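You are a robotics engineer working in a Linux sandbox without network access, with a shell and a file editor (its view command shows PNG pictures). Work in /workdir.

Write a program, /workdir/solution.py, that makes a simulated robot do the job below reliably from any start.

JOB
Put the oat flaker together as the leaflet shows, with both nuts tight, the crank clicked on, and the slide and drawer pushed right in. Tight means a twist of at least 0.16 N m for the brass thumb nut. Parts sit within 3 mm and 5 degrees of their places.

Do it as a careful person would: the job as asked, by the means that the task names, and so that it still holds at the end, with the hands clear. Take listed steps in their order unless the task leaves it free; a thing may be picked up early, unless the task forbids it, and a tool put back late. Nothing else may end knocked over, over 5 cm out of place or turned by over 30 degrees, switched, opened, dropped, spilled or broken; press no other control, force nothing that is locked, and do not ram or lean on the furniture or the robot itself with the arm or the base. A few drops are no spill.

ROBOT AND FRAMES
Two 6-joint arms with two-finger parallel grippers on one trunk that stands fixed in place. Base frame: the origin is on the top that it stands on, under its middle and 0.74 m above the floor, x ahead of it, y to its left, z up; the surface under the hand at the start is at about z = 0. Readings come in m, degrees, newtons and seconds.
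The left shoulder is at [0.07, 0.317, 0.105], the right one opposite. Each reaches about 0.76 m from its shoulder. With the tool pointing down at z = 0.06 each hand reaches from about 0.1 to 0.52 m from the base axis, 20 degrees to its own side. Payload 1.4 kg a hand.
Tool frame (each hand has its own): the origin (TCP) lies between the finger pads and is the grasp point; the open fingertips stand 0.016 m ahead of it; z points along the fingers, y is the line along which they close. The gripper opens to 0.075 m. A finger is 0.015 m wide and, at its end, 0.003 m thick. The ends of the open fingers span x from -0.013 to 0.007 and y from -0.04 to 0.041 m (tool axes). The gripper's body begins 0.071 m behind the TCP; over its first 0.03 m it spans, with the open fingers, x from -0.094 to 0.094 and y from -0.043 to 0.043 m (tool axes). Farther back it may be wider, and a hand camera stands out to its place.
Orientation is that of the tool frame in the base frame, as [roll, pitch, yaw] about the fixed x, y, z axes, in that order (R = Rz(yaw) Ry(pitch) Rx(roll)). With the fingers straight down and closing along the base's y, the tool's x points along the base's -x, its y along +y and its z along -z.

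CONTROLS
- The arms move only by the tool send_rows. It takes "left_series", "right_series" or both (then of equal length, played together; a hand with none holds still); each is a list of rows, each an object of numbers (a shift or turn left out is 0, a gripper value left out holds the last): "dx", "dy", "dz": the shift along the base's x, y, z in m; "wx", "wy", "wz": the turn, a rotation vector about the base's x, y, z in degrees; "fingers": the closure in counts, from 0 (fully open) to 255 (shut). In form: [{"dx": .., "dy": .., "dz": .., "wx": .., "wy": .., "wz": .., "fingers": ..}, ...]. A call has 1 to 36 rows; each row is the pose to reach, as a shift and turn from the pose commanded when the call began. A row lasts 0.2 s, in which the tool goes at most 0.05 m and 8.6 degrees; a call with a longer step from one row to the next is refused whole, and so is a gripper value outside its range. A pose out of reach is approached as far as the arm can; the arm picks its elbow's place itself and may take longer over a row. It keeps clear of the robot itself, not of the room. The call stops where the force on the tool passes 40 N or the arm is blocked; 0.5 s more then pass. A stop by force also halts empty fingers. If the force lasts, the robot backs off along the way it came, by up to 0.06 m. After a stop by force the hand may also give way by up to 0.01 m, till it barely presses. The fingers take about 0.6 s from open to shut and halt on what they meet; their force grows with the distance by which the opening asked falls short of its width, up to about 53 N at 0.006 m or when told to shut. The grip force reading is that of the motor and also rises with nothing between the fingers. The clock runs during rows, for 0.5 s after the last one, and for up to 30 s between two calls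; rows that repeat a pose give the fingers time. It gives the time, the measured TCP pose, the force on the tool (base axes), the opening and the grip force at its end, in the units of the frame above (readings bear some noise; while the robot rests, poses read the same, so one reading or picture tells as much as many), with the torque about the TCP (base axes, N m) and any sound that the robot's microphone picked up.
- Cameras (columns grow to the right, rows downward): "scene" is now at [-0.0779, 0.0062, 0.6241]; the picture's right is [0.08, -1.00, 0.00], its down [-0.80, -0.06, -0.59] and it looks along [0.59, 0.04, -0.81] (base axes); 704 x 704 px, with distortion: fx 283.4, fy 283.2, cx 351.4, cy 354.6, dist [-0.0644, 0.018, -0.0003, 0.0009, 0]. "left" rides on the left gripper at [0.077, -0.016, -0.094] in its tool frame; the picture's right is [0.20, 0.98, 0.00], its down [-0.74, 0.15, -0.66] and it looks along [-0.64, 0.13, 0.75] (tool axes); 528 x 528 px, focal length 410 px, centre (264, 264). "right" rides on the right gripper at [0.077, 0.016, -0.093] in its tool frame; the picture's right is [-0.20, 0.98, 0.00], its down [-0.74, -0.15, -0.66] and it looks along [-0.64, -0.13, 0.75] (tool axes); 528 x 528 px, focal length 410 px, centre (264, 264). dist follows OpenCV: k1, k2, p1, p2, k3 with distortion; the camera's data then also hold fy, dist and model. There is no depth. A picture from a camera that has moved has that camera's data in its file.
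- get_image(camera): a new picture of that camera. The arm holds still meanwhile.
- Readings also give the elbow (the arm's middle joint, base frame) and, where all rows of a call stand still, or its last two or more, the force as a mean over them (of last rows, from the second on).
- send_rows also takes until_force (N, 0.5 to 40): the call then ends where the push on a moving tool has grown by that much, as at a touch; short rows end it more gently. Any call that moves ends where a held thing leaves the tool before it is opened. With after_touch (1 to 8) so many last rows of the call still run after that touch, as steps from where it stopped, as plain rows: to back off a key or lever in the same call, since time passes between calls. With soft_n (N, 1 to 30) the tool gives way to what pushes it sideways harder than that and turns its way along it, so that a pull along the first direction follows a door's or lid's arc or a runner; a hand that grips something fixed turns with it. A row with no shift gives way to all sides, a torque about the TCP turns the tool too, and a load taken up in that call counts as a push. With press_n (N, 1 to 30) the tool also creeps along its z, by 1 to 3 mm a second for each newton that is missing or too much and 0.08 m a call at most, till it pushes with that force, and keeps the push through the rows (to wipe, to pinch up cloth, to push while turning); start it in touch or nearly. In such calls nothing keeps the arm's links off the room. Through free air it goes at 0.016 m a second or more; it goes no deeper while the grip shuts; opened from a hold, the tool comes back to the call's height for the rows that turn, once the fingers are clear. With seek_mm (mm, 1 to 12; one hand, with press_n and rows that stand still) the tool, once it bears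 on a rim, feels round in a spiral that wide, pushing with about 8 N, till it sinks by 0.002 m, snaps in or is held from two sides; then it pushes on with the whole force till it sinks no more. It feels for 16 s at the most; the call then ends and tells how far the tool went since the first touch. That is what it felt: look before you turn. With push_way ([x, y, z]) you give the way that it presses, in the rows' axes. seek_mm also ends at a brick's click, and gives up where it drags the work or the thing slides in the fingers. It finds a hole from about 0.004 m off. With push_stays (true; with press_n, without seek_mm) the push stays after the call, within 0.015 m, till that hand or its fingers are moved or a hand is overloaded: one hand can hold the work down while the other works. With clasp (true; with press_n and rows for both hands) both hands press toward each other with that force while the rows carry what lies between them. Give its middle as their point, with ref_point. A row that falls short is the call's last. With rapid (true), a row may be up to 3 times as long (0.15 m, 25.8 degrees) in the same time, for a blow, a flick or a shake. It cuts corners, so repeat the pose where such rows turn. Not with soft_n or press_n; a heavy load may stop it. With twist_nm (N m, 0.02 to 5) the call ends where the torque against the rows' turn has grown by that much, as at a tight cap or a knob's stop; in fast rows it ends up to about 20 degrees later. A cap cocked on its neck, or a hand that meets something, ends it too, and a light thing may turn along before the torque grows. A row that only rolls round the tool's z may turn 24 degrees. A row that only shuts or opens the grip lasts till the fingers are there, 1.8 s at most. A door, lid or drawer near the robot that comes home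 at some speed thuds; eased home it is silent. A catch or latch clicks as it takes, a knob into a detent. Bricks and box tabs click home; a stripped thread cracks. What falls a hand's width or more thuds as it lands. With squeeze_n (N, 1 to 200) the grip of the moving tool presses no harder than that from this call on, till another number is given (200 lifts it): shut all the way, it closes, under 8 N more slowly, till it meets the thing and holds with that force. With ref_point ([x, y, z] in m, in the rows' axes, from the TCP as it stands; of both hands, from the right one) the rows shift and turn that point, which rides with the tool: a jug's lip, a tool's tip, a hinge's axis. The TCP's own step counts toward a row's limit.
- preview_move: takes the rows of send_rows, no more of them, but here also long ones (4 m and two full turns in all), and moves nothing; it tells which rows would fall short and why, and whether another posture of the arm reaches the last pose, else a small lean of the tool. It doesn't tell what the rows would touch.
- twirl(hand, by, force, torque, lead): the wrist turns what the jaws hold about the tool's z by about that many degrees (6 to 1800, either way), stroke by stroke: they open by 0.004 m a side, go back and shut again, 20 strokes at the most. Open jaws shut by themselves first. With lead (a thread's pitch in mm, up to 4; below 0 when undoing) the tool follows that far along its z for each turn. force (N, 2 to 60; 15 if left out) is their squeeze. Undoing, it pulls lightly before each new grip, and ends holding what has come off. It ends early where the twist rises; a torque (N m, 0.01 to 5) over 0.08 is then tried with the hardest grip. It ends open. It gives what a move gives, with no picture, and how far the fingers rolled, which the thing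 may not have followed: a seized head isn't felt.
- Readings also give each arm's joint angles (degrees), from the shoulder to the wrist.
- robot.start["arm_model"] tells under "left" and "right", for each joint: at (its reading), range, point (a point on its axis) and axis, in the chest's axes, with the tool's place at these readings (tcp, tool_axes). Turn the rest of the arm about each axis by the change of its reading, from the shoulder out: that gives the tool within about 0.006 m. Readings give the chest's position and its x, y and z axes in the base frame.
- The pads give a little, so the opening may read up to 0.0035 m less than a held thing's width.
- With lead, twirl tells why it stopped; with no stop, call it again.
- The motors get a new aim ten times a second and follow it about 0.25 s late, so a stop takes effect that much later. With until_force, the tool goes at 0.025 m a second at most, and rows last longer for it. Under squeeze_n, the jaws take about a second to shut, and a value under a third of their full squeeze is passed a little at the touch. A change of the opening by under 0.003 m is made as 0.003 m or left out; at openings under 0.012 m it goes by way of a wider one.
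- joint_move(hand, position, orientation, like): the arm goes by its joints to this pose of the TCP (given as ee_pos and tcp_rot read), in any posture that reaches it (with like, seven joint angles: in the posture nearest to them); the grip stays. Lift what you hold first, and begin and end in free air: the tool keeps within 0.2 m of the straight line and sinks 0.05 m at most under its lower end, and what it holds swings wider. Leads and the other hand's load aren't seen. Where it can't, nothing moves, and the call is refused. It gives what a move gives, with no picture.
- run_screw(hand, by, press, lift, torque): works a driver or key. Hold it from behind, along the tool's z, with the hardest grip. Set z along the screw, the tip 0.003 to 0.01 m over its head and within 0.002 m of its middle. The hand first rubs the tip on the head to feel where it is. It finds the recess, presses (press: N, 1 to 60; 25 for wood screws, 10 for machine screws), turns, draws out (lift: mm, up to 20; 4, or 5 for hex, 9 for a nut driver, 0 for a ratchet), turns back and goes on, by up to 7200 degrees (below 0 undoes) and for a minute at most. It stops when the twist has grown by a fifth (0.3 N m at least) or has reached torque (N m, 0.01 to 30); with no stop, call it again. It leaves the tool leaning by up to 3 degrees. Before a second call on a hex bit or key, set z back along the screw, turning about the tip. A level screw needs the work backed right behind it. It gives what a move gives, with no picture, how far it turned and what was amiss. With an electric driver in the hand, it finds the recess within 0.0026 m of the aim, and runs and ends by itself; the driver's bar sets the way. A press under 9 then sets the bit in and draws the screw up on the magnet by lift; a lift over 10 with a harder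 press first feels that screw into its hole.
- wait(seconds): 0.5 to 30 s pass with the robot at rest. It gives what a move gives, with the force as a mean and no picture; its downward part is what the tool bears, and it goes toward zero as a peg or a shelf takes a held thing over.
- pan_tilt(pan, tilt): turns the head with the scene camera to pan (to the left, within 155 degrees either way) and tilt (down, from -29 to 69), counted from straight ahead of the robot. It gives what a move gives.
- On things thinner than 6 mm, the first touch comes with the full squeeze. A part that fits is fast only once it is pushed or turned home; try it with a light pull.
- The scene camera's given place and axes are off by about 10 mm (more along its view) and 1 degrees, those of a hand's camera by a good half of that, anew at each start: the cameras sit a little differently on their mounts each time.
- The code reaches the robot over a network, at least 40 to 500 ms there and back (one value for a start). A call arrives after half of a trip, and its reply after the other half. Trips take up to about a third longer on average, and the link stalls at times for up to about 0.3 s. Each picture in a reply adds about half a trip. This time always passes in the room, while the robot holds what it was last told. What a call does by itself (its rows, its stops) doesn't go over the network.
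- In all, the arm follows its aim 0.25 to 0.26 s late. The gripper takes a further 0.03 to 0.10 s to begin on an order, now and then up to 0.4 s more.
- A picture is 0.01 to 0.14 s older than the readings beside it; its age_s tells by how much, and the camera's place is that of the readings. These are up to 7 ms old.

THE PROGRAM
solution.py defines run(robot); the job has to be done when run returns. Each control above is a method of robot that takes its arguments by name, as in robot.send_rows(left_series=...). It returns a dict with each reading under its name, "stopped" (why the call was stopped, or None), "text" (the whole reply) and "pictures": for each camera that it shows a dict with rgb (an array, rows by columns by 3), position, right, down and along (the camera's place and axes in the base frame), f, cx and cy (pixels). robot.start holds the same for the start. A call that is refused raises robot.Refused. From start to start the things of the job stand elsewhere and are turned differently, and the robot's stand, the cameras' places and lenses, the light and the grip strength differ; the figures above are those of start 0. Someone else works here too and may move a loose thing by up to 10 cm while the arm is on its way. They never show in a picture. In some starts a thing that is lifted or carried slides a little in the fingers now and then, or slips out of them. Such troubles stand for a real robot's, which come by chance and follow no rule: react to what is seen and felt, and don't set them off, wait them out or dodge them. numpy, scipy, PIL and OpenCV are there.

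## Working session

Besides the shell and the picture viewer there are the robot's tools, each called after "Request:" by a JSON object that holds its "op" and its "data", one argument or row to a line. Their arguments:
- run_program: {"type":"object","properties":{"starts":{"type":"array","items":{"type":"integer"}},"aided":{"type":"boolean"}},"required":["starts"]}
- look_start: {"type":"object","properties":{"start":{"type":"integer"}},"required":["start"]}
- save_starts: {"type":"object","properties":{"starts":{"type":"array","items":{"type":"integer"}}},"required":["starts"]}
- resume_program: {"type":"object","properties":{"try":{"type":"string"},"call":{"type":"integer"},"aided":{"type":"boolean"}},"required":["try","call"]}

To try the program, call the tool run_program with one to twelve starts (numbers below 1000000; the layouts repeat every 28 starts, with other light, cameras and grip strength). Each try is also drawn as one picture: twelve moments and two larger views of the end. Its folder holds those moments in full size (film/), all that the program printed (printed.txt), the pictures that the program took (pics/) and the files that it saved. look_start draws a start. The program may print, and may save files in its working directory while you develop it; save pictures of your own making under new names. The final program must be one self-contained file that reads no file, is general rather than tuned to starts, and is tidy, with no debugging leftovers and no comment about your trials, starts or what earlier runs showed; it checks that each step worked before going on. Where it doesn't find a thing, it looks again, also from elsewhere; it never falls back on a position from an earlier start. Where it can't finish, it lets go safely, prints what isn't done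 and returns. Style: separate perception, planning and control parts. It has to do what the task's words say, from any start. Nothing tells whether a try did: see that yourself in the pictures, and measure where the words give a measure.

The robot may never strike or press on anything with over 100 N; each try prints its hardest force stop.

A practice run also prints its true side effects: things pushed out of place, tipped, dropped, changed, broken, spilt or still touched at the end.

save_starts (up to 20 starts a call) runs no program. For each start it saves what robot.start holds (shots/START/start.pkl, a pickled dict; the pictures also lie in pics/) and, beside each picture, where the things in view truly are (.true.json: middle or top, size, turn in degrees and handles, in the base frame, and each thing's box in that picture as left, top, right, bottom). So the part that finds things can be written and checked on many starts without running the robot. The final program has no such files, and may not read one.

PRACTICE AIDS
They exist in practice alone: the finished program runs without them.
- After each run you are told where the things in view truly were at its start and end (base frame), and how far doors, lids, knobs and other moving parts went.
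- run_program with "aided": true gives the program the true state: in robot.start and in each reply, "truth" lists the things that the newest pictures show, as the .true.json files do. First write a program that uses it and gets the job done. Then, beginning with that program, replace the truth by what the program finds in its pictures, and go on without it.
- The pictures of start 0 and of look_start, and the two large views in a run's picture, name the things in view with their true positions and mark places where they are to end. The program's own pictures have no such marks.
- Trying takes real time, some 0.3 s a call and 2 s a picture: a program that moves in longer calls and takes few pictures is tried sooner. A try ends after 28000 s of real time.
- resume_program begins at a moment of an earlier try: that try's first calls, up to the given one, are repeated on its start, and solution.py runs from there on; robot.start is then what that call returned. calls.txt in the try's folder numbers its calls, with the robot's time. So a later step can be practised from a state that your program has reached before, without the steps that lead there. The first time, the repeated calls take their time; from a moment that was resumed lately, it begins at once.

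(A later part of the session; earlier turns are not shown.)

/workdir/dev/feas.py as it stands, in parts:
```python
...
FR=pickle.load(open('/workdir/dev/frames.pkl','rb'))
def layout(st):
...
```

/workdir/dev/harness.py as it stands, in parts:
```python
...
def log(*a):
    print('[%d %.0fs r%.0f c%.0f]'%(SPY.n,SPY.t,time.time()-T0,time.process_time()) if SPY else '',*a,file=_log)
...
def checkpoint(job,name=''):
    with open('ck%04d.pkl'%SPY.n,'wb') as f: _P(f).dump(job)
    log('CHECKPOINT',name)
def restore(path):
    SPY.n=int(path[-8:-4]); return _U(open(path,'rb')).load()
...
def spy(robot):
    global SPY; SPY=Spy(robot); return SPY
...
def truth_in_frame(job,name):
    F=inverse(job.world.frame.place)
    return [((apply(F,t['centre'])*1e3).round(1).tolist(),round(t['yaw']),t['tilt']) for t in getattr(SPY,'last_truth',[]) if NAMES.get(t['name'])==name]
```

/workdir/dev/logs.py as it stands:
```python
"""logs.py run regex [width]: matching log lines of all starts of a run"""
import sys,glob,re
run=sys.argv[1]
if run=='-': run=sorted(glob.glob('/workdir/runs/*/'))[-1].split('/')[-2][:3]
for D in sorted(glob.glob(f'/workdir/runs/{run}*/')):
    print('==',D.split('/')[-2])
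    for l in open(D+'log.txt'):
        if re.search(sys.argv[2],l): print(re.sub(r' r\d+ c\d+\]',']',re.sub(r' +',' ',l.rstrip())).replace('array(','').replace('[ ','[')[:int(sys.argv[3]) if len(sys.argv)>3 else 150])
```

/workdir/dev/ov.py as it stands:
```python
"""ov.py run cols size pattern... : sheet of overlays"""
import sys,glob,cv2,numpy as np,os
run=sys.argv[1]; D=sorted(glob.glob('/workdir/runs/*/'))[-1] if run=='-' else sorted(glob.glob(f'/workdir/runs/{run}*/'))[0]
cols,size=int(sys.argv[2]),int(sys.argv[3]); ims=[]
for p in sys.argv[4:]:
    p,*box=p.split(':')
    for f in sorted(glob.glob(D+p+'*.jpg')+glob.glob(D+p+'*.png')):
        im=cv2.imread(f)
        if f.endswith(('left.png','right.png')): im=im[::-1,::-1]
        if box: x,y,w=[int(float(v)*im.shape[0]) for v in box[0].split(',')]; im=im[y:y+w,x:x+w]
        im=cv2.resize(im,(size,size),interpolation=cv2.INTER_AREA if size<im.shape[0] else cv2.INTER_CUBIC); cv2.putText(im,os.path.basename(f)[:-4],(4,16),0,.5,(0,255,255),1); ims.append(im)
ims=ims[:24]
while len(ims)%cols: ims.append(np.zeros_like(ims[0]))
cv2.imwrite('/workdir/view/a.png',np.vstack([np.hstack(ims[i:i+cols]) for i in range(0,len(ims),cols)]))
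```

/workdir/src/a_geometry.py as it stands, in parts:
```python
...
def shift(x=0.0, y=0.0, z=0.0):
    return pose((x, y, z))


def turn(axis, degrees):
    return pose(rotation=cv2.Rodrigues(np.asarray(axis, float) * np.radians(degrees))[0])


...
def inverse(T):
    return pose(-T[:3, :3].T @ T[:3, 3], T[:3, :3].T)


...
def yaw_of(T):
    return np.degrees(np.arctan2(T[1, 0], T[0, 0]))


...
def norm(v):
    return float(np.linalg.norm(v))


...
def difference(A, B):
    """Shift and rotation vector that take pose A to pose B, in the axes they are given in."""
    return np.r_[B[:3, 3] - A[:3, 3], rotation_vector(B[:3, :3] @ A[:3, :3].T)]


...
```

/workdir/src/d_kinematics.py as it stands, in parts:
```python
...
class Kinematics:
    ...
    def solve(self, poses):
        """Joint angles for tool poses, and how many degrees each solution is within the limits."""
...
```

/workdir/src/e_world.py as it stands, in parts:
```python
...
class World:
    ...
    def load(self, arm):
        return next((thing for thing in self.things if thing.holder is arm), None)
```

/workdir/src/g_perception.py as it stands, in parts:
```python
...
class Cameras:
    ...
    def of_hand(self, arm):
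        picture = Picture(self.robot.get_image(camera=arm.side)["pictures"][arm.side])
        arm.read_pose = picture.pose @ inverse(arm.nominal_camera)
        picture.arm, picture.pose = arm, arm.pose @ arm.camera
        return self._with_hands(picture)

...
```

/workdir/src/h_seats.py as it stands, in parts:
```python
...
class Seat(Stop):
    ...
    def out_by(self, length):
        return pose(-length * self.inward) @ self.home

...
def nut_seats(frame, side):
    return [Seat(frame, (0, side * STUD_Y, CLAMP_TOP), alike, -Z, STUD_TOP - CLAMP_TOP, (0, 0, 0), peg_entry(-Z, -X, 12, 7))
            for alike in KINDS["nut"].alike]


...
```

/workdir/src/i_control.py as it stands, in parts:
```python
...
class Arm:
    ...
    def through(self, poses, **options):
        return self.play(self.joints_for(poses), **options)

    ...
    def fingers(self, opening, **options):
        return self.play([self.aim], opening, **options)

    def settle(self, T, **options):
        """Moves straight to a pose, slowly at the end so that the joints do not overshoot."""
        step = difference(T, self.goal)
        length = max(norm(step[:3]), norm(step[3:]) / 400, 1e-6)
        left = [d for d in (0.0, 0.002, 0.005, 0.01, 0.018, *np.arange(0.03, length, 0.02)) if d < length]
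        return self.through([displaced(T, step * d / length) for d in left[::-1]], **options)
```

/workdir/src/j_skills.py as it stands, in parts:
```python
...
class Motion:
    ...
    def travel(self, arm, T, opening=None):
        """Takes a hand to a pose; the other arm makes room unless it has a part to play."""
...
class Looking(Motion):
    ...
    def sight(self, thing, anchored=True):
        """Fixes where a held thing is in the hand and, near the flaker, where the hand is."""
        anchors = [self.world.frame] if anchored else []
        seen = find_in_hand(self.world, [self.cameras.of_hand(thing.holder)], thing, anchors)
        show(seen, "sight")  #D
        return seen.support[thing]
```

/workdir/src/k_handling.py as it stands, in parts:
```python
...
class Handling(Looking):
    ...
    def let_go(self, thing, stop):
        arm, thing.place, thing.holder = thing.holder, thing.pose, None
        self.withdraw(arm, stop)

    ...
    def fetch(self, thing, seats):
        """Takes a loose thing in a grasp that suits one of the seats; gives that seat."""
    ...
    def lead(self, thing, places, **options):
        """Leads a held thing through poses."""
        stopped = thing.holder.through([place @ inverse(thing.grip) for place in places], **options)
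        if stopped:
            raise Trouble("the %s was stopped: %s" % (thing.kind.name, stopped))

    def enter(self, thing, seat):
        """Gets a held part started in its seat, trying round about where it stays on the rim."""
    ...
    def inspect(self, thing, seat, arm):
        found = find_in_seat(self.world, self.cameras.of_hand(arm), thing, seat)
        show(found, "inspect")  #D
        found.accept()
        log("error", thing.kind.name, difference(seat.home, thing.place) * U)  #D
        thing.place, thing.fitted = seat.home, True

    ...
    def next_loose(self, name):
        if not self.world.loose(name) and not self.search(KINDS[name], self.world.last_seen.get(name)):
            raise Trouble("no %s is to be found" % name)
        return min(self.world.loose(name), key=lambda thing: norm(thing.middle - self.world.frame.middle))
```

Request:
{"op": "run_program", "data": {
  "starts": [0,7,16,21]
}}

```text
start 0: the program ran to its end; ended at 388 s after 238 calls; force stops 0; side effects: none; picture: runs/018_start0/film.png
truly, at the start (base frame, m): bronze bush middle [0.239, 0.005, 0.011], turned -32.0 degrees; bronze bush middle [0.336, 0.433, 0.011], turned -167.0 degrees; bronze bush middle [0.25, 0.19, 0.011], turned -81.0 degrees; bronze bush middle [0.273, 0.601, 0.011], turned -26.0 degrees; long roller middle [0.386, 0.261, 0.024], turned -168.0 degrees; short roller middle [0.446, 0.28, 0.024], turned 12.0 degrees; clear guard middle [0.22, 0.431, 0.035], turned -99.0 degrees; bearing clamp middle [0.472, 0.466, 0.012], turned -42.0 degrees; clear guard middle [0.267, 0.423, 0.035], turned -99.0 degrees; bearing clamp middle [0.296, 0.317, 0.012], turned 73.0 degrees; oat hopper middle [0.539, 0.021, 0.056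], turned -166.0 degrees; feed slide middle [0.234, -0.181, 0.009], turned 147.0 degrees; hopper lid middle [0.536, -0.271, 0.02], turned -86.0 degrees; flake drawer middle [0.227, -0.362, 0.029], turned 21.0 degrees; brass thumb nut middle [0.119, -0.019, 0.008], turned 84.0 degrees; brass thumb nut middle [0.139, -0.115, 0.008], turned 13.0 degrees
truly, at the end (base frame, m): bronze bush middle [0.335, -0.001, 0.119], turned 90.0 degrees; bronze bush middle [0.366, -0.001, 0.119], turned -90.0 degrees; bronze bush middle [0.334, 0.101, 0.119], turned -90.0 degrees; short roller middle [0.166, 0.081, 0.015], turned -114.0 degrees; clear guard middle [0.22, 0.431, 0.035], turned -99.0 degrees; clear guard middle [0.267, 0.423, 0.035], turned -99.0 degrees; bearing clamp middle [0.296, 0.317, 0.012], turned 73.0 degrees; oat hopper middle [0.539, 0.021, 0.056], turned -166.0 degrees; feed slide middle [0.234, -0.181, 0.009], turned 147.0 degrees; hopper lid middle [0.536, -0.271, 0.02], turned -86.0 degrees; flake drawer middle [0.227, -0.362, 0.029], turned 21.0 degrees; brass thumb nut middle [0.119, -0.019, 0.008], turned 84.0 degrees; brass thumb nut middle [0.139, -0.115, 0.008], turned 13.0 degrees; flaker crank middle [0.463, -0.117, 0.01], turned -9.0 degrees; roller rest middle [0.416, 0.274, 0.012], turned -79.0 degrees; slotted block middle [0.243, 0.427, 0.009], turned -99.0 degrees

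start 7: the program ran to its end; ended at 251 s after 119 calls; force stops 0; side effects: none; picture: runs/018_start7/film.png
truly, at the start (base frame, m): bronze bush middle [0.098, 0.179, 0.011], turned 100.0 degrees; bronze bush middle [0.566, -0.071, 0.011], turned 136.0 degrees; bronze bush middle [0.476, -0.144, 0.011], turned -36.0 degrees; bronze bush middle [0.179, 0.03, 0.011], turned -70.0 degrees; long roller middle [0.406, 0.099, 0.024], turned 155.0 degrees; short roller middle [0.465, 0.079, 0.024], turned -25.0 degrees; clear guard middle [0.28, 0.26, 0.035], turned -66.0 degrees; bearing clamp middle [0.446, 0.295, 0.012], turned -116.0 degrees; clear guard middle [0.324, 0.28, 0.035], turned -66.0 degrees; bearing clamp middle [0.188, 0.142, 0.012], turned -34.0 degrees; oat hopper middle [0.573, -0.315, 0.056], turned -139.0 degrees; feed slide middle [0.3, -0.378, 0.009], turned -65.0 degrees; hopper lid middle [0.464, -0.536, 0.02], turned -58.0 degrees; flake drawer middle [0.193, -0.555, 0.029], turned 34.0 degrees; brass thumb nut middle [0.246, -0.184, 0.008], turned -26.0 degrees; brass thumb nut middle [0.277, -0.256, 0.008], turned 108.0 degrees
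truly, at the end (base frame, m): bronze bush middle [0.098, 0.179, 0.011], turned 100.0 degrees; bronze bush middle [0.335, -0.049, 0.119], turned 90.0 degrees; bronze bush middle [0.365, -0.049, 0.119], turned -90.0 degrees; bronze bush middle [0.365, -0.151, 0.119], turned -90.0 degrees; long roller middle [0.406, 0.099, 0.024], turned 155.0 degrees; short roller middle [0.465, 0.079, 0.024], turned -25.0 degrees; clear guard middle [0.28, 0.26, 0.035], turned -66.0 degrees; clear guard middle [0.324, 0.28, 0.035], turned -66.0 degrees; bearing clamp middle [0.188, 0.142, 0.012], turned -34.0 degrees; oat hopper middle [0.573, -0.315, 0.056], turned -139.0 degrees; feed slide middle [0.3, -0.378, 0.009], turned -65.0 degrees; hopper lid middle [0.464, -0.536, 0.02], turned -58.0 degrees; flake drawer middle [0.193, -0.555, 0.029], turned 34.0 degrees; brass thumb nut middle [0.277, -0.256, 0.008], turned 108.0 degrees; flaker crank middle [0.399, -0.271, 0.01], turned 3.0 degrees; slotted block middle [0.302, 0.27, 0.009], turned -66.0 degrees

start 16: the program ran to its end; ended at 512 s after 268 calls; force stops 0; side effects: none; picture: runs/018_start16/film.png
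truly, at the start (base frame, m): bronze bush middle [0.162, 0.149, 0.011], turned 32.0 degrees; bronze bush middle [0.254, 0.206, 0.011], turned -108.0 degrees; bronze bush middle [0.468, 0.038, 0.011], turned 79.0 degrees; bronze bush middle [0.457, 0.405, 0.011], turned -159.0 degrees; long roller middle [0.434, 0.17, 0.024], turned -169.0 degrees; short roller middle [0.494, 0.188, 0.024], turned 11.0 degrees; clear guard middle [0.354, 0.324, 0.035], turned -90.0 degrees; bearing clamp middle [0.259, 0.35, 0.012], turned 135.0 degrees; clear guard middle [0.402, 0.324, 0.035], turned -90.0 degrees; oat hopper middle [0.461, -0.175, 0.056], turned -173.0 degrees; feed slide middle [0.321, -0.31, 0.009], turned 51.0 degrees; hopper lid middle [0.563, -0.343, 0.02], turned -79.0 degrees; flake drawer middle [0.283, -0.439, 0.029], turned -98.0 degrees; brass thumb nut middle [0.191, -0.179, 0.008], turned 128.0 degrees; brass thumb nut middle [0.164, -0.232, 0.008], turned -99.0 degrees; flaker crank middle [0.307, -0.202, 0.01], turned 3.0 degrees
truly, at the end (base frame, m): bronze bush middle [0.365, -0.051, 0.119], turned -90.0 degrees; bronze bush middle [0.365, 0.051, 0.119], turned -90.0 degrees; bronze bush middle [0.334, -0.051, 0.119], turned -90.0 degrees; bronze bush middle [0.335, 0.051, 0.119], turned 90.0 degrees; long roller middle [0.335, -0.005, 0.118], turned 180.0 degrees; short roller middle [0.365, 0.0, 0.118], turned 0.0 degrees; clear guard middle [0.388, 0.0, 0.108], turned 90.0 degrees; bearing clamp middle [0.349, 0.051, 0.136], turned 90.0 degrees; clear guard middle [0.312, 0.0, 0.108], turned 90.0 degrees; bearing clamp middle [0.349, -0.051, 0.136], turned -91.0 degrees; oat hopper middle [0.461, -0.175, 0.056], turned -173.0 degrees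; feed slide middle [0.321, -0.31, 0.009], turned 51.0 degrees; hopper lid middle [0.563, -0.343, 0.02], turned -79.0 degrees; flake drawer middle [0.283, -0.439, 0.029], turned -98.0 degrees; brass thumb nut middle [0.191, -0.179, 0.008], turned 128.0 degrees; brass thumb nut middle [0.164, -0.232, 0.008], turned -99.0 degrees

start 21: the program ran to its end; ended at 281 s after 121 calls; force stops 0; side effects: none; picture: runs/018_start21/film.png
truly, at the start (base frame, m): bronze bush middle [0.487, -0.014, 0.011], turned -85.0 degrees; bronze bush middle [0.24, 0.11, 0.011], turned 73.0 degrees; bronze bush middle [0.417, 0.467, 0.011], turned 54.0 degrees; long roller middle [0.432, 0.24, 0.024], turned 163.0 degrees; short roller middle [0.494, 0.228, 0.024], turned -17.0 degrees; clear guard middle [0.246, 0.376, 0.035], turned -60.0 degrees; bearing clamp middle [0.251, 0.516, 0.012], turned 118.0 degrees; clear guard middle [0.287, 0.4, 0.035], turned -60.0 degrees; bearing clamp middle [0.267, 0.193, 0.012], turned -168.0 degrees; oat hopper middle [0.545, -0.133, 0.056], turned -166.0 degrees; feed slide middle [0.329, -0.277, 0.009], turned 106.0 degrees; hopper lid middle [0.592, -0.349, 0.02], turned -12.0 degrees; flake drawer middle [0.23, -0.41, 0.029], turned -67.0 degrees; brass thumb nut middle [0.163, -0.032, 0.008], turned -28.0 degrees; brass thumb nut middle [0.191, -0.159, 0.008], turned -112.0 degrees; flaker crank middle [0.281, -0.168, 0.01], turned -25.0 degrees
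truly, at the end (base frame, m): bronze bush middle [0.366, 0.051, 0.119], turned 90.0 degrees; bronze bush middle [0.431, -0.053, 0.011], turned 34.0 degrees; bronze bush middle [0.365, -0.051, 0.119], turned 90.0 degrees; bronze bush middle [0.334, 0.051, 0.119], turned 90.0 degrees; long roller middle [0.432, 0.24, 0.024], turned 163.0 degrees; short roller middle [0.494, 0.228, 0.024], turned -17.0 degrees; clear guard middle [0.246, 0.376, 0.035], turned -60.0 degrees; bearing clamp middle [0.251, 0.516, 0.012], turned 118.0 degrees; clear guard middle [0.287, 0.4, 0.035], turned -60.0 degrees; bearing clamp middle [0.267, 0.193, 0.012], turned -168.0 degrees; oat hopper middle [0.545, -0.133, 0.056], turned -166.0 degrees; feed slide middle [0.329, -0.277, 0.009], turned 106.0 degrees; hopper lid middle [0.592, -0.349, 0.02], turned -12.0 degrees; flake drawer middle [0.23, -0.41, 0.029], turned -67.0 degrees; brass thumb nut middle [0.163, -0.032, 0.008], turned -28.0 degrees; brass thumb nut middle [0.191, -0.159, 0.008], turned -112.0 degrees
```

```bash
cd /workdir && python dev/logs.py 018 'TROUBLE|CHECK|Error|Trouble|entered|call|moves' 170
```

```text
== 018_start0
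[39 81s] CHECKPOINT calibrated
[42 92s] moves bush [228.12 8.65 10.55] [('left', 73, [0., 0., -1.]), [200., -60.])), ('left', 87, [0.5 , 0.01, -0.87]), [352.29, 106.56]))]
[55 119s] moves bush [204.18 -61.85 10.55] [('left', 87, [0.5 , 0.01, -0.87]), [352.29, 106.56]))]
[63 136s] call send_rows {} stopped: stopped in row 5 (left hand): the held thing left the tool; the commanded pose is now the measured one | stopped in row 5 (left hand)
[63 136s] TROUBLE the left arm was stopped: stopped in row 5 (left hand): the held thing left the tool; the commanded pose is now the measured one
[67 140s] moves bush [237.08 192.23 10.55] [('left', 62, [0.5 , 0.01, -0.87]), [352.29, 106.56]))]
[78 155s] entered 0 short -3.5 [-0.09 0.48 -3.42 0.48 0.43 -0.03] [3.8 -3.1 1. ]
[83 159s] CHECKPOINT bush
[85 162s] moves bush [317.64 438.89 10.55] [('left', 73, [0., 0., -1.]), [200., -60.])), ('left', 91, [0.64, 0.01, -0.77]), [354.02, 3.98]))]
[98 191s] moves bush [202.73 -61.04 10.55] [('left', 91, [0.64, 0.01, -0.77]), [354.02, 3.98]))]
[110 214s] entered 0 short -4.5 [0.18 1.21 -4.43 0.79 0.41 0.18] [2.2 -2.6 1. ]
[115 217s] CHECKPOINT bush
[117 222s] moves bush [250.25 607.53 10.55] [('left', 68, [0.17, 0. , -0.98]), [321.2 , 106.04]))]
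[128 238s] entered 0 short -0.0 [3.34 -0.51 0.03 -0.12 -0.55 0.03] [-2.8 2.8 -2.5]
[133 242s] CHECKPOINT bush
[139 259s] moves bush [285.66 -60.35 10.55] [('left', 77, [0.17, 0. , -0.98]), [322.93, 3.46]))]
[151 284s] entered 0 short 0.7 [3.62 -0.32 0.86 -0.24 -0.92 0.27] [-3.5 3.6 -3.8]
[156 288s] CHECKPOINT bush
[158 291s] moves short roller [428.81 287.36 24. ] [('left', 14, [0.26, 0. , -0.97]), [353.16, 55.27]))]
[165 301s] call send_rows {} stopped: stopped in row 1 (left hand): the held thing left the tool; the commanded pose is now the measured one | stopped in row 1 (left hand
[165 301s] TROUBLE the left arm was stopped: stopped in row 1 (left hand): the held thing left the tool; the commanded pose is now the measured one
[173 317s] moves short roller [444.32 289.98 15. ] [('left', 14, [0.26, 0. , -0.97]), [353.16, 55.27]))]
[175 321s] TROUBLE the short roller is no longer where it lay
[177 323s] moves short roller [440.82 279.24 15. ] [('left', 14, [0.26, 0. , -0.97]), [353.16, 55.27]))]
[188 336s] entered 0 short 11.6 [-2.81 -3.31 11.6 -1.4 -0.43 -0.06] [0.3 -4.5 7.1]
[192 340s] entered 1 short 11.0 [-4.1 -0.76 11.01 -0.4 -0.8 -0.22] [-0.8 -3.2 7.1]
[196 344s] entered 2 short 11.3 [-3.39 -1.15 11.3 -0.83 -0.52 -0.18] [0.1 -2.9 7.4]
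[200 348s] entered 3 short 9.9 [-1.81 -1.62 9.95 -0.5 -0.7 -0.19] [0. -4.2 6.1]
[204 351s] entered 4 short 10.2 [-3.37 -0.64 10.17 -0.87 -0.4 -0.34] [0.3 -3. 6.5]
[208 355s] entered 5 short 9.2 [-0.79 1.02 9.16 -0.3 -0.8 -0.12] [1.7 -2.7 5.5]
[212 359s] entered 6 short 10.2 [-2.69 -1.94 10.21 -1.01 -0.51 -0.51] [-0.2 -3.9 5.6]
[216 363s] entered 7 short 9.0 [-0.79 1. 8.99 0.1 -0.84 0.07] [0.4 -1.6 5.9]
[220 367s] entered 8 short 10.1 [-3.64 -1.32 10.1 -1.1 -0.33 -0.19] [-0.5 -4.2 6.2]
[224 371s] entered 9 short 8.8 [0.09 0.43 8.75 0.02 -1.15 -0.08] [-0.3 -1.3 4.6]
[228 375s] entered 10 short 9.3 [-3.19 -2.99 9.34 -0.86 -0.05 -0.33] [0.4 -4.7 8.4]
[232 379s] entered 11 short 9.0 [0.01 1.12 8.99 -0.21 -0.84 -0.06] [1.2 -2.7 5.5]
[233 380s] TROUBLE the short roller does not go in
[238 388s] Traceback (most recent call last):
<run_path>.Trouble: gave up
== 018_start16
[39 91s] CHECKPOINT calibrated
[42 99s] moves bush [242.77 209.01 10.55] [('left', 85, [0.5 , 0.01, -0.87]), [354.61, 55.59]))]
[53 118s] entered 0 short -3.7 [0.28 0.85 -3.68 0.27 0.38 0.13] [2.6 -2.2 1.7]
[58 122s] CHECKPOINT bush
[60 126s] moves bush [150.06 152.63 10.55] [('right', 58, [0.64, 0.01, -0.77]), [355.68, -47.01]))]
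[72 155s] entered 0 short -3.4 [-0.72 -0.62 -3.29 -0.36 0.57 -0.11] [2.9 1.9 0. ]
[77 160s] CHECKPOINT bush
[80 169s] moves bush [442.03 412.67 10.55] [('left', 68, [0.17, 0. , -0.98]), [323.51, 55.26]))]
[91 190s] entered 0 short 2.4 [4.42 -0.73 2.57 -0.23 -1.48 0.09] [-1.2 1.8 -2.6]
[97 198s] CHECKPOINT bush
[105 223s] moves bush [459.15 41.39 10.54] [('left', 180, [0., 0., -1.]), [140., -80.])), ('right', 68, [0.17, 0. , -0.98]), [324.58, -47.33]))]
[118 257s] moves bush [142.21 -76.52 10.55] [('right', 68, [0.17, 0. , -0.98]), [324.58, -47.33]))]
[129 275s] entered 0 short 0.5 [2.9 0.51 0.59 0.4 -0.93 0.01] [-1. -1.3 -2.6]
[134 281s] CHECKPOINT bush
[137 290s] moves short roller [482.26 194.89 24. ] [('left', 14, [0.26, 0. , -0.97]), [355.13, 4.29]))]
[148 307s] entered 0 short 16.4 [0.85 5.38 16.36 0.31 -1.94 -0.26] [1.7 -2.9 8. ]
[152 312s] entered 1 short 1.5 [-3.28 -1.65 1.49 -0.22 0.86 -0.48] [1.9 -5.4 5.1]
[158 319s] CHECKPOINT short roller
[160 322s] moves long roller [421.47 174.71 23.99] [('left', 14, [0.71, 0.01, -0.71]), [324.03, 3.96]))]
[171 340s] entered 0 short -3.8 [-1.27 -0.44 -3.81 0.26 1. -0.04] [0.3 -3.8 1.7]
[182 360s] CHECKPOINT long roller
[184 364s] moves guard [338.19 328.48 35. ] [('left', 33, [0. , -0.34, -0.94]), [377.78, 4.53]))]
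[195 388s] entered 0 short 12.6 [-3.08 -0.3 13.53 -1.15 -0.72 0.04] [-0.3 -1.1 4.9]
[199 395s] entered 1 short 12.1 [-2.88 0.35 12.84 -0.98 -1.12 0.16] [-4.3 2. 2.4]
[203 402s] entered 2 short 0.8 [-0.66 -0.58 1.08 -0.42 -0.36 -0.06] [-4.2 3.3 -4. ]
[214 422s] CHECKPOINT guard
[216 426s] moves guard [386.33 327.89 35. ] [('left', 35, [0. , -0.34, -0.94]), [301.48, 3.73]))]
[227 450s] entered 0 short -0.1 [-0.86 -0.39 0.1 -0.27 -0.02 -0.06] [-3.4 3.7 -3.6]
[232 456s] CHECKPOINT guard
[234 460s] moves clamp [244.08 353.49 12.25] [('left', 64, [0.34, 0. , -0.94]), [339.03, 55.42]))]
[245 478s] entered 0 short -0.3 [0.45 0.01 -0.28 -0.12 -0.11 -0.13] [-2.8 2.3 -2.8]
[250 483s] CHECKPOINT clamp
[252 488s] moves clamp [227.21 443.46 12.24] [('left', 60, [0.5 , 0.01, -0.87]), [340.1 , -47.17]))]
[263 507s] entered 0 short -0.1 [0.35 0.17 -0.14 -0.11 -0.07 -0.11] [-3.8 5.8 -4. ]
[268 512s] CHECKPOINT clamp
== 018_start21
[39 100s] CHECKPOINT calibrated
[41 106s] moves bush [481.65 -14.71 10.55] [('right', 64, [-0.13, 0.32, -0.94]), [220., -60.])), ('left', 91, [0.64, 0. , -0.77]), [358.31, 50.09]))]
[53 130s] moves bush [219.99 -58.19 10.54] [('left', 91, [0.64, 0. , -0.77]), [358.31, 50.09]))]
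[65 162s] entered 0 short -3.0 [1.14 -0.55 -3. -0.06 0.23 0.19] [3.9 -3.2 1. ]
[70 168s] CHECKPOINT bush
[72 172s] moves bush [183.77 99.9 10.55] [('right', 91, [0.64, 0. , -0.77]), [358.37, -52.5 ]))]
[84 201s] entered 0 short -4.0 [0.9 -0.96 -4.03 -0.08 0.1 -0.14] [2.4 1.8 0.5]
[89 207s] CHECKPOINT bush
[92 216s] moves bush [411.05 467.45 10.55] [('left', 77, [0.17, 0. , -0.98]), [327.21, 50.08]))]
[103 238s] entered 0 short 0.2 [3.66 -0.78 0.36 -0.34 -1.24 0.17] [-3.7 2.7 -4.6]
[109 246s] CHECKPOINT bush
[117 274s] TROUBLE no hand can take the bush to its place
[119 277s] TROUBLE no hand can take the bush to its place
[121 280s] TROUBLE no hand can take the bush to its place
[121 280s] Traceback (most recent call last):
<run_path>.Trouble: gave up
== 018_start7
[43 93s] CHECKPOINT calibrated
[45 96s] moves bush [465.35 -149.38 10.54] [('right', 62, [0.5 , -0.01, -0.87]), [353.92, -53.05]))]
[56 116s] entered 0 short -2.8 [-0.45 -0.17 -2.74 -0.32 0.51 0.06] [2.6 2. 1.2]
[61 120s] CHECKPOINT bush
[64 131s] moves bush [168.94 25.65 10.55] [('right', 64, [0.34, -0. , -0.94]), [352.24, -155.64]))]
[76 159s] entered 0 short -3.2 [-1.29 -0.6 -3.13 -0.22 0.67 -0.19] [0. -0.1 -0.9]
[81 164s] CHECKPOINT bush
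[83 167s] moves bush [556.6 -80.37 10.54] [('right', 62, [0.5 , -0.01, -0.87]), [322.82, -52.54]))]
[94 186s] entered 0 short 2.6 [3.65 0.53 2.85 0.4 -1.44 -0.12] [-1.1 -2.2 -2.2]
[99 192s] CHECKPOINT bush
[101 202s] call send_rows {} stopped: None | left hand out of reach, approached as far as the arm can: row 18 (row 18: the arm would meet the robot's body; short by 0.003
[102 203s] call send_rows {} stopped: None | left hand out of reach, approached as far as the arm can: row 1 (row 1: the arm would meet the robot's body; short by 0.002 m
[103 206s] call send_rows {} stopped: None | left hand out of reach, approached as far as the arm can: row 12 (row 12: the arm would meet the robot's body; short by 0.005
[103 206s] TROUBLE the bush is not where it lay
[110 226s] moves bush [90.71 182.19 10.55] [('right', 70, [0.17, -0. , -0.98]), [321.15, -155.13]))]
[113 241s] call send_rows {} stopped: None | right hand out of reach, approached as far as the arm can: row 3 (row 3: the arm would meet the other arm; short by 0.017 m a
[113 241s] TROUBLE the right arm was stopped: row 3 (row 3: the arm would meet the other arm; short by 0.017 m and 1.0 degrees)
[114 243s] call send_rows {} stopped: None | right hand out of reach, approached as far as the arm can: row 1 (row 1: the arm would meet the other arm; short by 0.023 m a
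[115 244s] call send_rows {} stopped: None | right hand out of reach, approached as far as the arm can: row 1 (row 1: the arm would meet the other arm; short by 0.009 m a
[118 249s] moves bush [90.58 181.21 10.55] [('right', 70, [0.17, -0. , -0.98]), [321.15, -155.13]))]
[119 251s] call send_rows {} stopped: None | right hand out of reach, approached as far as the arm can: row 2 (row 2: the arm would meet the other arm; short by 0.002 m a
[119 251s] TROUBLE the right arm was stopped: row 2 (row 2: the arm would meet the other arm; short by 0.002 m and 4.0 degrees)
[119 251s] Traceback (most recent call last):
<run_path>.Trouble: gave up
```

```bash
cd /workdir
cat > dev/exp1.py <<'E'
exec(open('/workdir/dev/harness.py').read())
def run(robot):
    robot=spy(robot); s=restore('/workdir/runs/018_start16/ck0268.pkl'); w=s.world; F=w.frame.place
    try:
        th=s.next_loose('nut'); seat=s.fetch(th,nut_seats(F,-1)); a=th.holder
        checkpoint(s,'nut held')
        s.enter(th,seat)
        log('out',seat.out(th.pose)*1e3)
        s.lead(th,[seat.out_by(d*MM) for d in (2,0,-2)]); log('out',seat.out(th.pose)*1e3,a.force)
        s.lead(th,[seat.out_by(seat.out(th.pose))]); log('out',seat.out(th.pose)*1e3,a.force)
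        s.sight(th); log(truth_in_frame(s,'nut'))
        checkpoint(s,'nut on')
        s.let_go(th,seat); s.inspect(th,seat,a); log(truth_in_frame(s,'nut'))
    except Exception: log(traceback.format_exc())
E
cat > /tmp/t.py <<'E'
exec(open('/workdir/dev/feas.py').read().split("if __name__")[0])
import collections
s=layout(0); w=s.world
print(sorted(set((round(FR[k][0,3],3),round(FR[k][1,3],2),round(yaw_of(FR[k]))) for k in range(28))))
for y in (-0.15,-0.1,-0.05,0,0.05,0.1,0.15):
  a=s.left; row=[]
  for tilt in (0,5,10,15,20,25,30,40):
    az=np.degrees(np.arctan2(y-a.kin.mount[1,3],0.35-a.kin.mount[0,3]))
    ok=[d for d in range(-180,180,5) if a.kin.solve(shift(.35,y,.165)@turn(Z,az+d)@turn(Y,-tilt)@FINGERS_DOWN)[1][0]>2.5]
    row.append('%d:%s'%(tilt,(min(ok),max(ok)) if ok else '-'))
  print(y,*row)
E
python /tmp/t.py
```

```text
[(np.float64(0.333), np.float64(-0.06), 0), (np.float64(0.334), np.float64(-0.11), 0), (np.float64(0.334), np.float64(0.11), 2), (np.float64(0.335), np.float64(-0.09), 0), (np.float64(0.336), np.float64(-0.0), 0), (np.float64(0.336), np.float64(0.05), 0), (np.float64(0.337), np.float64(0.0), -1), (np.float64(0.338), np.float64(-0.09), 1), (np.float64(0.34), np.float64(-0.0), 0), (np.float64(0.344), np.float64(0.01), -1), (np.float64(0.347), np.float64(-0.1), 0), (np.float64(0.347), np.float64(-0.0), -1), (np.float64(0.347), np.float64(0.0), 1), (np.float64(0.348), np.float64(-0.04), -1), (np.float64(0.348), np.float64(0.0), 1), (np.float64(0.349), np.float64(0.11), -1), (np.float64(0.351), np.float64(-0.1), 0), (np.float64(0.352), np.float64(-0.0), -1), (np.float64(0.353), np.float64(0.01), -1), (np.float64(0.353), np.float64(0.04), 0), (np.float64(0.353), np.float64(0.05), 0), (np.float64(0.353), np.float64(0.09), 0), (np.float64(0.355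), np.float64(-0.0), 0), (np.float64(0.355), np.float64(0.07), 1), (np.float64(0.356), np.float64(0.01), 0), (np.float64(0.361), np.float64(0.01), 1), (np.float64(0.364), np.float64(0.01), 0)]
-0.15 0:- 5:- 10:- 15:- 20:- 25:- 30:- 40:(-40, 40)
-0.1 0:- 5:- 10:- 15:- 20:- 25:(-5, 5) 30:(-40, 40) 40:(-60, 60)
-0.05 0:- 5:- 10:- 15:- 20:(-40, 40) 25:(-55, 55) 30:(-60, 60) 40:(-65, 70)
0 0:- 5:- 10:- 15:(-45, 50) 20:(-60, 60) 25:(-65, 65) 30:(-70, 70) 40:(-70, 75)
0.05 0:- 5:- 10:(-50, 50) 15:(-65, 65) 20:(-70, 70) 25:(-75, 75) 30:(-75, 75) 40:(-75, 75)
0.1 0:- 5:(-40, 40) 10:(-75, 75) 15:(-80, 80) 20:(-80, 80) 25:(-80, 80) 30:(-80, 80) 40:(-75, 80)
0.15 0:(-120, 120) 5:(-85, 85) 10:(-85, 85) 15:(-85, 85) 20:(-80, 85) 25:(-80, 80) 30:(-80, 80) 40:(-80, 80)
```

Request:
{"op": "resume_program", "data": {
  "try": "018_start16",
  "call": 268,
  "aided": true
}}

```text
start 16: the program ran to its end; ended at 606 s after 59 calls; force stops 0; side effects: flaker nut1 is still touched; picture: runs/019_start16/film.png
truly, at the start (base frame, m): bronze bush middle [0.162, 0.149, 0.011], turned 32.0 degrees; bronze bush middle [0.254, 0.206, 0.011], turned -108.0 degrees; bronze bush middle [0.468, 0.038, 0.011], turned 79.0 degrees; bronze bush middle [0.457, 0.405, 0.011], turned -159.0 degrees; long roller middle [0.434, 0.17, 0.024], turned -169.0 degrees; short roller middle [0.494, 0.188, 0.024], turned 11.0 degrees; clear guard middle [0.354, 0.324, 0.035], turned -90.0 degrees; bearing clamp middle [0.259, 0.35, 0.012], turned 135.0 degrees; clear guard middle [0.402, 0.324, 0.035], turned -90.0 degrees; oat hopper middle [0.461, -0.175, 0.056], turned -173.0 degrees; feed slide middle [0.321, -0.31, 0.009], turned 51.0 degrees; hopper lid middle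 [0.563, -0.343, 0.02], turned -79.0 degrees; flake drawer middle [0.283, -0.439, 0.029], turned -98.0 degrees; brass thumb nut middle [0.191, -0.179, 0.008], turned 128.0 degrees; brass thumb nut middle [0.164, -0.232, 0.008], turned -99.0 degrees; flaker crank middle [0.307, -0.202, 0.01], turned 3.0 degrees
truly, at the end (base frame, m): bronze bush middle [0.365, -0.051, 0.119], turned -90.0 degrees; bronze bush middle [0.365, 0.051, 0.119], turned -90.0 degrees; bronze bush middle [0.334, -0.051, 0.119], turned -90.0 degrees; bronze bush middle [0.335, 0.051, 0.119], turned 90.0 degrees; long roller middle [0.335, -0.005, 0.118], turned 180.0 degrees; short roller middle [0.365, 0.0, 0.118], turned 0.0 degrees; clear guard middle [0.388, 0.0, 0.108], turned 90.0 degrees; bearing clamp middle [0.349, 0.051, 0.136], turned 90.0 degrees; clear guard middle [0.312, 0.0, 0.108], turned 90.0 degrees; bearing clamp middle [0.349, -0.051, 0.136], turned -91.0 degrees; oat hopper middle [0.461, -0.175, 0.056], turned -173.0 degrees; feed slide middle [0.321, -0.31, 0.009], turned 51.0 degrees; hopper lid middle [0.563, -0.343, 0.02], turned -79.0 degrees; flake drawer middle [0.283, -0.439, 0.029], turned -98.0 degrees; brass thumb nut middle [0.35, -0.051, 0.162], turned 153.0 degrees; brass thumb nut middle [0.164, -0.232, 0.008], turned -99.0 degrees
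```

```bash
cd /workdir && python dev/logs.py 019 '.' 200 | cut -c1-200 | grep -v '  fit' | head -40; ls runs/019_start16 | tr '\n' ' '; python dev/ov.py 019 3 500 'o0278' 'o0280' 'o0283' 'o0286'
```

```text
== 019_start16
[271 521s] fit locate nut nut 0.81/140 x [[0.0, 0.0, -0.8, -0.2, 0.4, 0.0], [-1.0, -0.5, 0.0, 0.0, -0.0, -0.3]]
[271 521s] moves nut [181.64 -176.47 8. ] [('right', 190, [0.24, 0.24, -0.94]), [340.08, -47.17]))]
[273 524s] fit before grasp nut 0.84/137 x [[-0.0, 0.0, -1.2, 0.1, -0.6, -0.0], [0.7, -0.2, 0.0, -0.0, 0.0, 1.0]]
[275 528s] closed 22.0 23.8 [-0.39 0.78 -0.96 0.1 -0.04 0.22] [-1.3 -0.5 1.7]
[276 529s] lifted [-0.36 -0.25 0.43 0.2 -0.24 -0.2 ] [0. 0.11 0.21 0.22 -0.04 0. ] [-0.3 -0.1 -2.4]
[277 529s] fit sight nut 0.89/87 x [[0.0, 0.0, 0.0, 0.0, -0.0, 0.0], [-0.1, -0.0, -0.1, 0.0, -0.0, -0.0]]
[277 529s] CHECKPOINT nut held
[279 532s] fit sight nut 0.90/87 frame 0.63/214 x [[1.1, -0.6, -0.1, -0.0, 0.0, -0.2], [-0.1, -0.0, -0.1, 0.0, 0.0, 0.0]]
[281 534s] fit sight nut 0.89/87 frame 0.70/248 x [[0.6, -0.1, -0.1, 0.0, 0.1, -0.0], [0.0, -0.0, -0.2, -0.0, 0.0, 0.0]]
[281 534s] hover [-2.49 -0.64 -4.21 -0.49 0.54 -0.05]
[282 538s] entered 0 short 6.3 [0.7 0.23 6.27 0.99 -1.01 -0.03] [-2.9 -2.4 -0.9]
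[285 540s] fit sight nut 0.64/86 frame 0.64/206 x [[0.3, 0.1, -0.2, 0.1, 0.0, -0.0], [-0.1, 0.4, -2.5, 0.2, 6.5, -0.2]]
[285 540s] hover [-0.25 -1.64 -2.34 -4.61 4.62 -1.31]
[286 544s] entered 1 short 6.1 [-1.96 -1.96 6.11 -0.01 -0.46 -0.27] [-5. -4.7 -1.7]
[289 547s] fit sight nut 0.48/88 frame 0.62/174 x [[0.9, -0.5, -0.3, 0.1, 0.1, -0.2], [-0.3, -0.0, -0.3, -0.0, 0.0, 0.0]]
[289 547s] hover [-0.34 -1.37 -3.5 0.98 1.62 -1.66]
[290 550s] entered 2 short 6.8 [-1.71 -1.94 6.85 0.06 -0.66 -0.91] [-3.8 -2.3 -0.4]
[293 553s] fit sight nut 0.48/89 frame 0.65/179 x [[0.3, -0.2, -0.1, 0.2, 0.1, -0.1], [-0.1, -0.0, -0.1, 0.0, 0.0, 0.0]]
[293 553s] hover [0.05 -3.09 -3.19 0.77 1.09 -1.63]
[294 556s] entered 3 short 7.6 [-1.94 -3.19 7.58 0.25 -0.8 -0.36] [-2. -1.3 3.2]
[297 559s] fit sight nut 0.47/90 frame 0.63/187 x [[0.7, -0.1, -0.2, 0.1, 0.1, -0.1], [0.2, -0.0, 0.1, -0.0, -0.0, 0.0]]
[297 559s] hover [-0.34 -4.34 -3.26 0.54 1.78 -1.63]
[298 562s] entered 4 short 7.5 [-1.92 -4.37 7.49 -0.22 -0.75 -0.99] [-4.9 -3.3 1. ]
[301 565s] fit sight nut 0.48/90 frame 0.63/170 x [[0.8, -0.4, -0.3, 0.1, 0.1, -0.2], [0.4, 0.0, 0.3, -0.0, -0.0, 0.0]]
[301 565s] hover [-0.36 -3.59 -2.96 0.36 1.41 -1.66]
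[302 568s] entered 5 short 7.6 [-1.94 -4. 7.59 0. -0.63 -0.72] [-5.1 -3.6 0.5]
[305 571s] fit sight nut 0.50/91 frame 0.62/178 x [[1.4, -1.2, -0.1, 0.1, 0.1, -0.3], [0.6, -0.0, 0.6, 0.0, 0.0, 0.0]]
[305 571s] hover [-1.96 -2.61 -3. 0.61 1.33 -1.2 ]
[306 574s] entered 6 short 7.8 [-2.94 -3.88 7.75 0.01 -0.58 -0.4 ] [-2.7 -1.6 3.6]
[309 577s] fit sight nut 0.47/91 frame 0.63/198 x [[0.4, -0.1, -0.5, 0.1, 0.0, -0.1], [0.8, 0.0, 0.6, -0.0, 0.0, 0.0]]
[309 577s] hover [-0.64 -1.92 -2.7 0.25 1.49 -1.14]
[310 580s] entered 7 short 8.0 [-2.64 -2.37 7.99 0.06 -0.7 -0.33] [-4.6 -1.8 0.7]
[313 583s] fit sight nut 0.47/93 frame 0.64/188 x [[0.3, -0.1, 0.0, 0.1, 0.0, -0.1], [1.3, 0.0, 1.0, 0.0, -0.0, -0.0]]
[313 583s] hover [-1.77 -2.78 -2.38 0.49 1.2 -1.14]
[314 586s] entered 8 short 8.9 [-3.94 -3.13 8.86 -0.16 -0.86 -0.23] [-4.2 -1.4 3.2]
[317 589s] fit sight nut 0.47/94 frame 0.63/190 x [[0.3, -0.0, -0.0, 0.1, 0.1, -0.1], [1.8, -0.0, 1.5, 0.0, 0.0, -0.0]]
[317 589s] hover [-1.63 -5.08 -2.24 0.12 1.55 -1.45]
[318 593s] entered 9 short 8.4 [-3.75 -5.17 8.39 -0.36 -0.82 -0.37] [-4.4 -2.5 2.6]
[321 596s] fit sight nut 0.46/95 frame 0.63/193 x [[0.3, -0.0, -0.2, -0.0, 0.1, -0.1], [2.0, -0.0, 1.4, 0.0, 0.0, -0.0]]
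calls.txt ck0277.pkl film film.png log.txt o0271_locate_nut.jpg o0273_before_grasp.jpg o0277_sight.jpg o0279_sight.jpg o0281_sight.jpg o0285_sight.jpg o0289_sight.jpg o0293_sight.jpg o0297_sight.jpg o0301_sight.jpg o0305_sight.jpg o0309_sight.jpg o0313_sight.jpg o0317_sight.jpg o0321_sight.jpg o0325_sight.jpg pics printed.txt solution.py Traceback (most recent call last):
  File "/workdir/dev/ov.py", line 14, in <module>
    cv2.imwrite('/workdir/view/a.png',np.vstack([np.hstack(ims[i:i+cols]) for i in range(0,len(ims),cols)]))
                                      ~~~~~~~~~^^^^^^^^^^^^^^^^^^^^^^^^^^^^^^^^^^^^^^^^^^^^^^^^^^^^^^^^^^^^
    return _nx.concatenate(arrs, 0, dtype=dtype, casting=casting)
           ~~~~~~~~~~~~~~~^^^^^^^^^^^^^^^^^^^^^^^^^^^^^^^^^^^^^^^
ValueError: need at least one array to concatenate
```

```bash
cd /workdir && python dev/ov.py 019 3 500 'pics/*281:0.25,0.25,0.5' 'pics/*285:0.25,0.25,0.5' 'pics/*289:0.25,0.25,0.5' 'o0281:0.25,0.25,0.5' 'o0285:0.25,0.25,0.5' 'o0289:0.25,0.25,0.5'; ls runs/019_start16/pics | head -8; tail -3 runs/019_start16/calls.txt | cut -c1-200
```

```text
309_left.json
309_left.png
313_right.json
313_right.png
315_right.json
315_right.png
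319_right.json
319_right.png
325 601.9 s get_image
326 604.8 s send_rows
327 606.3 s send_rows
```

View /workdir/view/a.png

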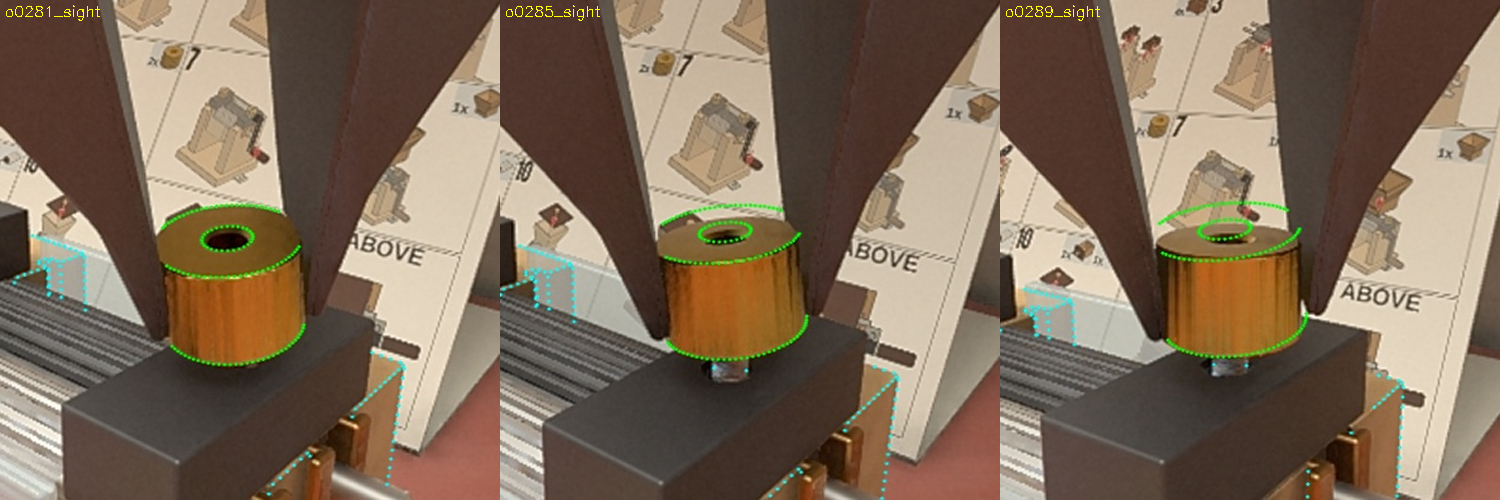

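```bash
cd /workdir && cat > dev/exp1.py <<'E'
exec(open('/workdir/dev/harness.py').read())
def run(robot):
    robot=spy(robot); s=restore('/workdir/runs/019_start16/ck0277.pkl'); w=s.world; F=w.frame.place
    try:
        a=s.right; th=w.load(a)
        seat=min(nut_seats(F,-1),key=lambda q:norm((q.home@inverse(th.grip))[:3,2]-[.24,.24,-.94]))
        s.travel(a,seat.out_by(.024)@inverse(th.grip)); s.sight(th)
        a.settle(seat.out_by(.013)@inverse(th.grip)); s.sight(th); log('hover',difference(seat.out_by(.013),th.pose)*U)
        s.lead(th,[seat.out_by(d*MM) for d in (11,9,7,5,3)]); log('down',difference(seat.home,th.pose)*U,a.force)
        s.lead(th,[seat.out_by(d*MM) for d in (7,10,13)]); log('pull',difference(seat.home,th.pose)*U,a.force)
        s.lead(th,[seat.out_by(d*MM) for d in (9,6.5)]); log('rest',difference(seat.home,th.pose)*U,a.force)
        s.sight(th); log(truth_in_frame(s,'nut')); checkpoint(s,'on')
        T0=seat.out_by(.0065)@inverse(th.grip)
        def at(ang,dz): return seat.home@shift(z=dz)@turn(Z,ang)@inverse(seat.home)@T0
        log('slack',[(g,round(a.kin.solve(at(g,0))[1][0])) for g in range(-90,91,15)])
        A=45; dz=0
        for k in range(14):
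            a.fingers(0.030); a.through([at(g,dz) for g in np.linspace(-A if k else 0,A,8)]+[at(A,dz)])
            a.fingers(0,squeeze_n=25); d0=difference(at(A,dz),a.pose)*U; wd=a.opening
            a.through([at(g,dz) for g in np.linspace(A,-A,10)]+[at(-A,dz)]); d=difference(at(-A,dz),a.pose)*U
            s.cameras.of_hand(a)
            log(k,'w %.1f'%(wd*1e3),d0,d,a.torque,[t for t in truth_in_frame(s,'nut') if t[0][2]>100])
            dz=min(dz,[t for t in truth_in_frame(s,'nut') if t[0][2]>100][0][0][2]*MM-.162)
        checkpoint(s,'turned')
    except Exception: log(traceback.format_exc())
E
```

```text
(no output)
```

Request:
{"op": "resume_program", "data": {
  "try": "019_start16",
  "call": 277,
  "aided": true
}}

```text
start 16: the program ran to its end; ended at 707 s after 78 calls; force stops 0; side effects: flaker nut1 is still touched; picture: runs/020_start16/film.png
truly, at the start (base frame, m): bronze bush middle [0.162, 0.149, 0.011], turned 32.0 degrees; bronze bush middle [0.254, 0.206, 0.011], turned -108.0 degrees; bronze bush middle [0.468, 0.038, 0.011], turned 79.0 degrees; bronze bush middle [0.457, 0.405, 0.011], turned -159.0 degrees; long roller middle [0.434, 0.17, 0.024], turned -169.0 degrees; short roller middle [0.494, 0.188, 0.024], turned 11.0 degrees; clear guard middle [0.354, 0.324, 0.035], turned -90.0 degrees; bearing clamp middle [0.259, 0.35, 0.012], turned 135.0 degrees; clear guard middle [0.402, 0.324, 0.035], turned -90.0 degrees; oat hopper middle [0.461, -0.175, 0.056], turned -173.0 degrees; feed slide middle [0.321, -0.31, 0.009], turned 51.0 degrees; hopper lid middle [0.563, -0.343, 0.02], turned -79.0 degrees; flake drawer middle [0.283, -0.439, 0.029], turned -98.0 degrees; brass thumb nut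 middle [0.191, -0.179, 0.008], turned 128.0 degrees; brass thumb nut middle [0.164, -0.232, 0.008], turned -99.0 degrees; flaker crank middle [0.307, -0.202, 0.01], turned 3.0 degrees
truly, at the end (base frame, m): bronze bush middle [0.365, -0.051, 0.119], turned -90.0 degrees; bronze bush middle [0.365, 0.051, 0.119], turned -90.0 degrees; bronze bush middle [0.334, -0.051, 0.119], turned -90.0 degrees; bronze bush middle [0.335, 0.051, 0.119], turned 90.0 degrees; long roller middle [0.335, -0.005, 0.118], turned 180.0 degrees; short roller middle [0.365, 0.0, 0.118], turned 0.0 degrees; clear guard middle [0.388, 0.0, 0.108], turned 90.0 degrees; bearing clamp middle [0.349, 0.051, 0.136], turned 90.0 degrees; clear guard middle [0.312, 0.0, 0.108], turned 90.0 degrees; bearing clamp middle [0.35, -0.052, 0.136], turned -85.0 degrees; oat hopper middle [0.461, -0.175, 0.056], turned -173.0 degrees; feed slide middle [0.321, -0.31, 0.009], turned 51.0 degrees; hopper lid middle [0.563, -0.343, 0.02], turned -79.0 degrees; flake drawer middle [0.283, -0.439, 0.029], turned -98.0 degrees; brass thumb nut middle [0.35, -0.051, 0.159], turned -16.0 degrees; brass thumb nut middle [0.164, -0.232, 0.008], turned -99.0 degrees
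```

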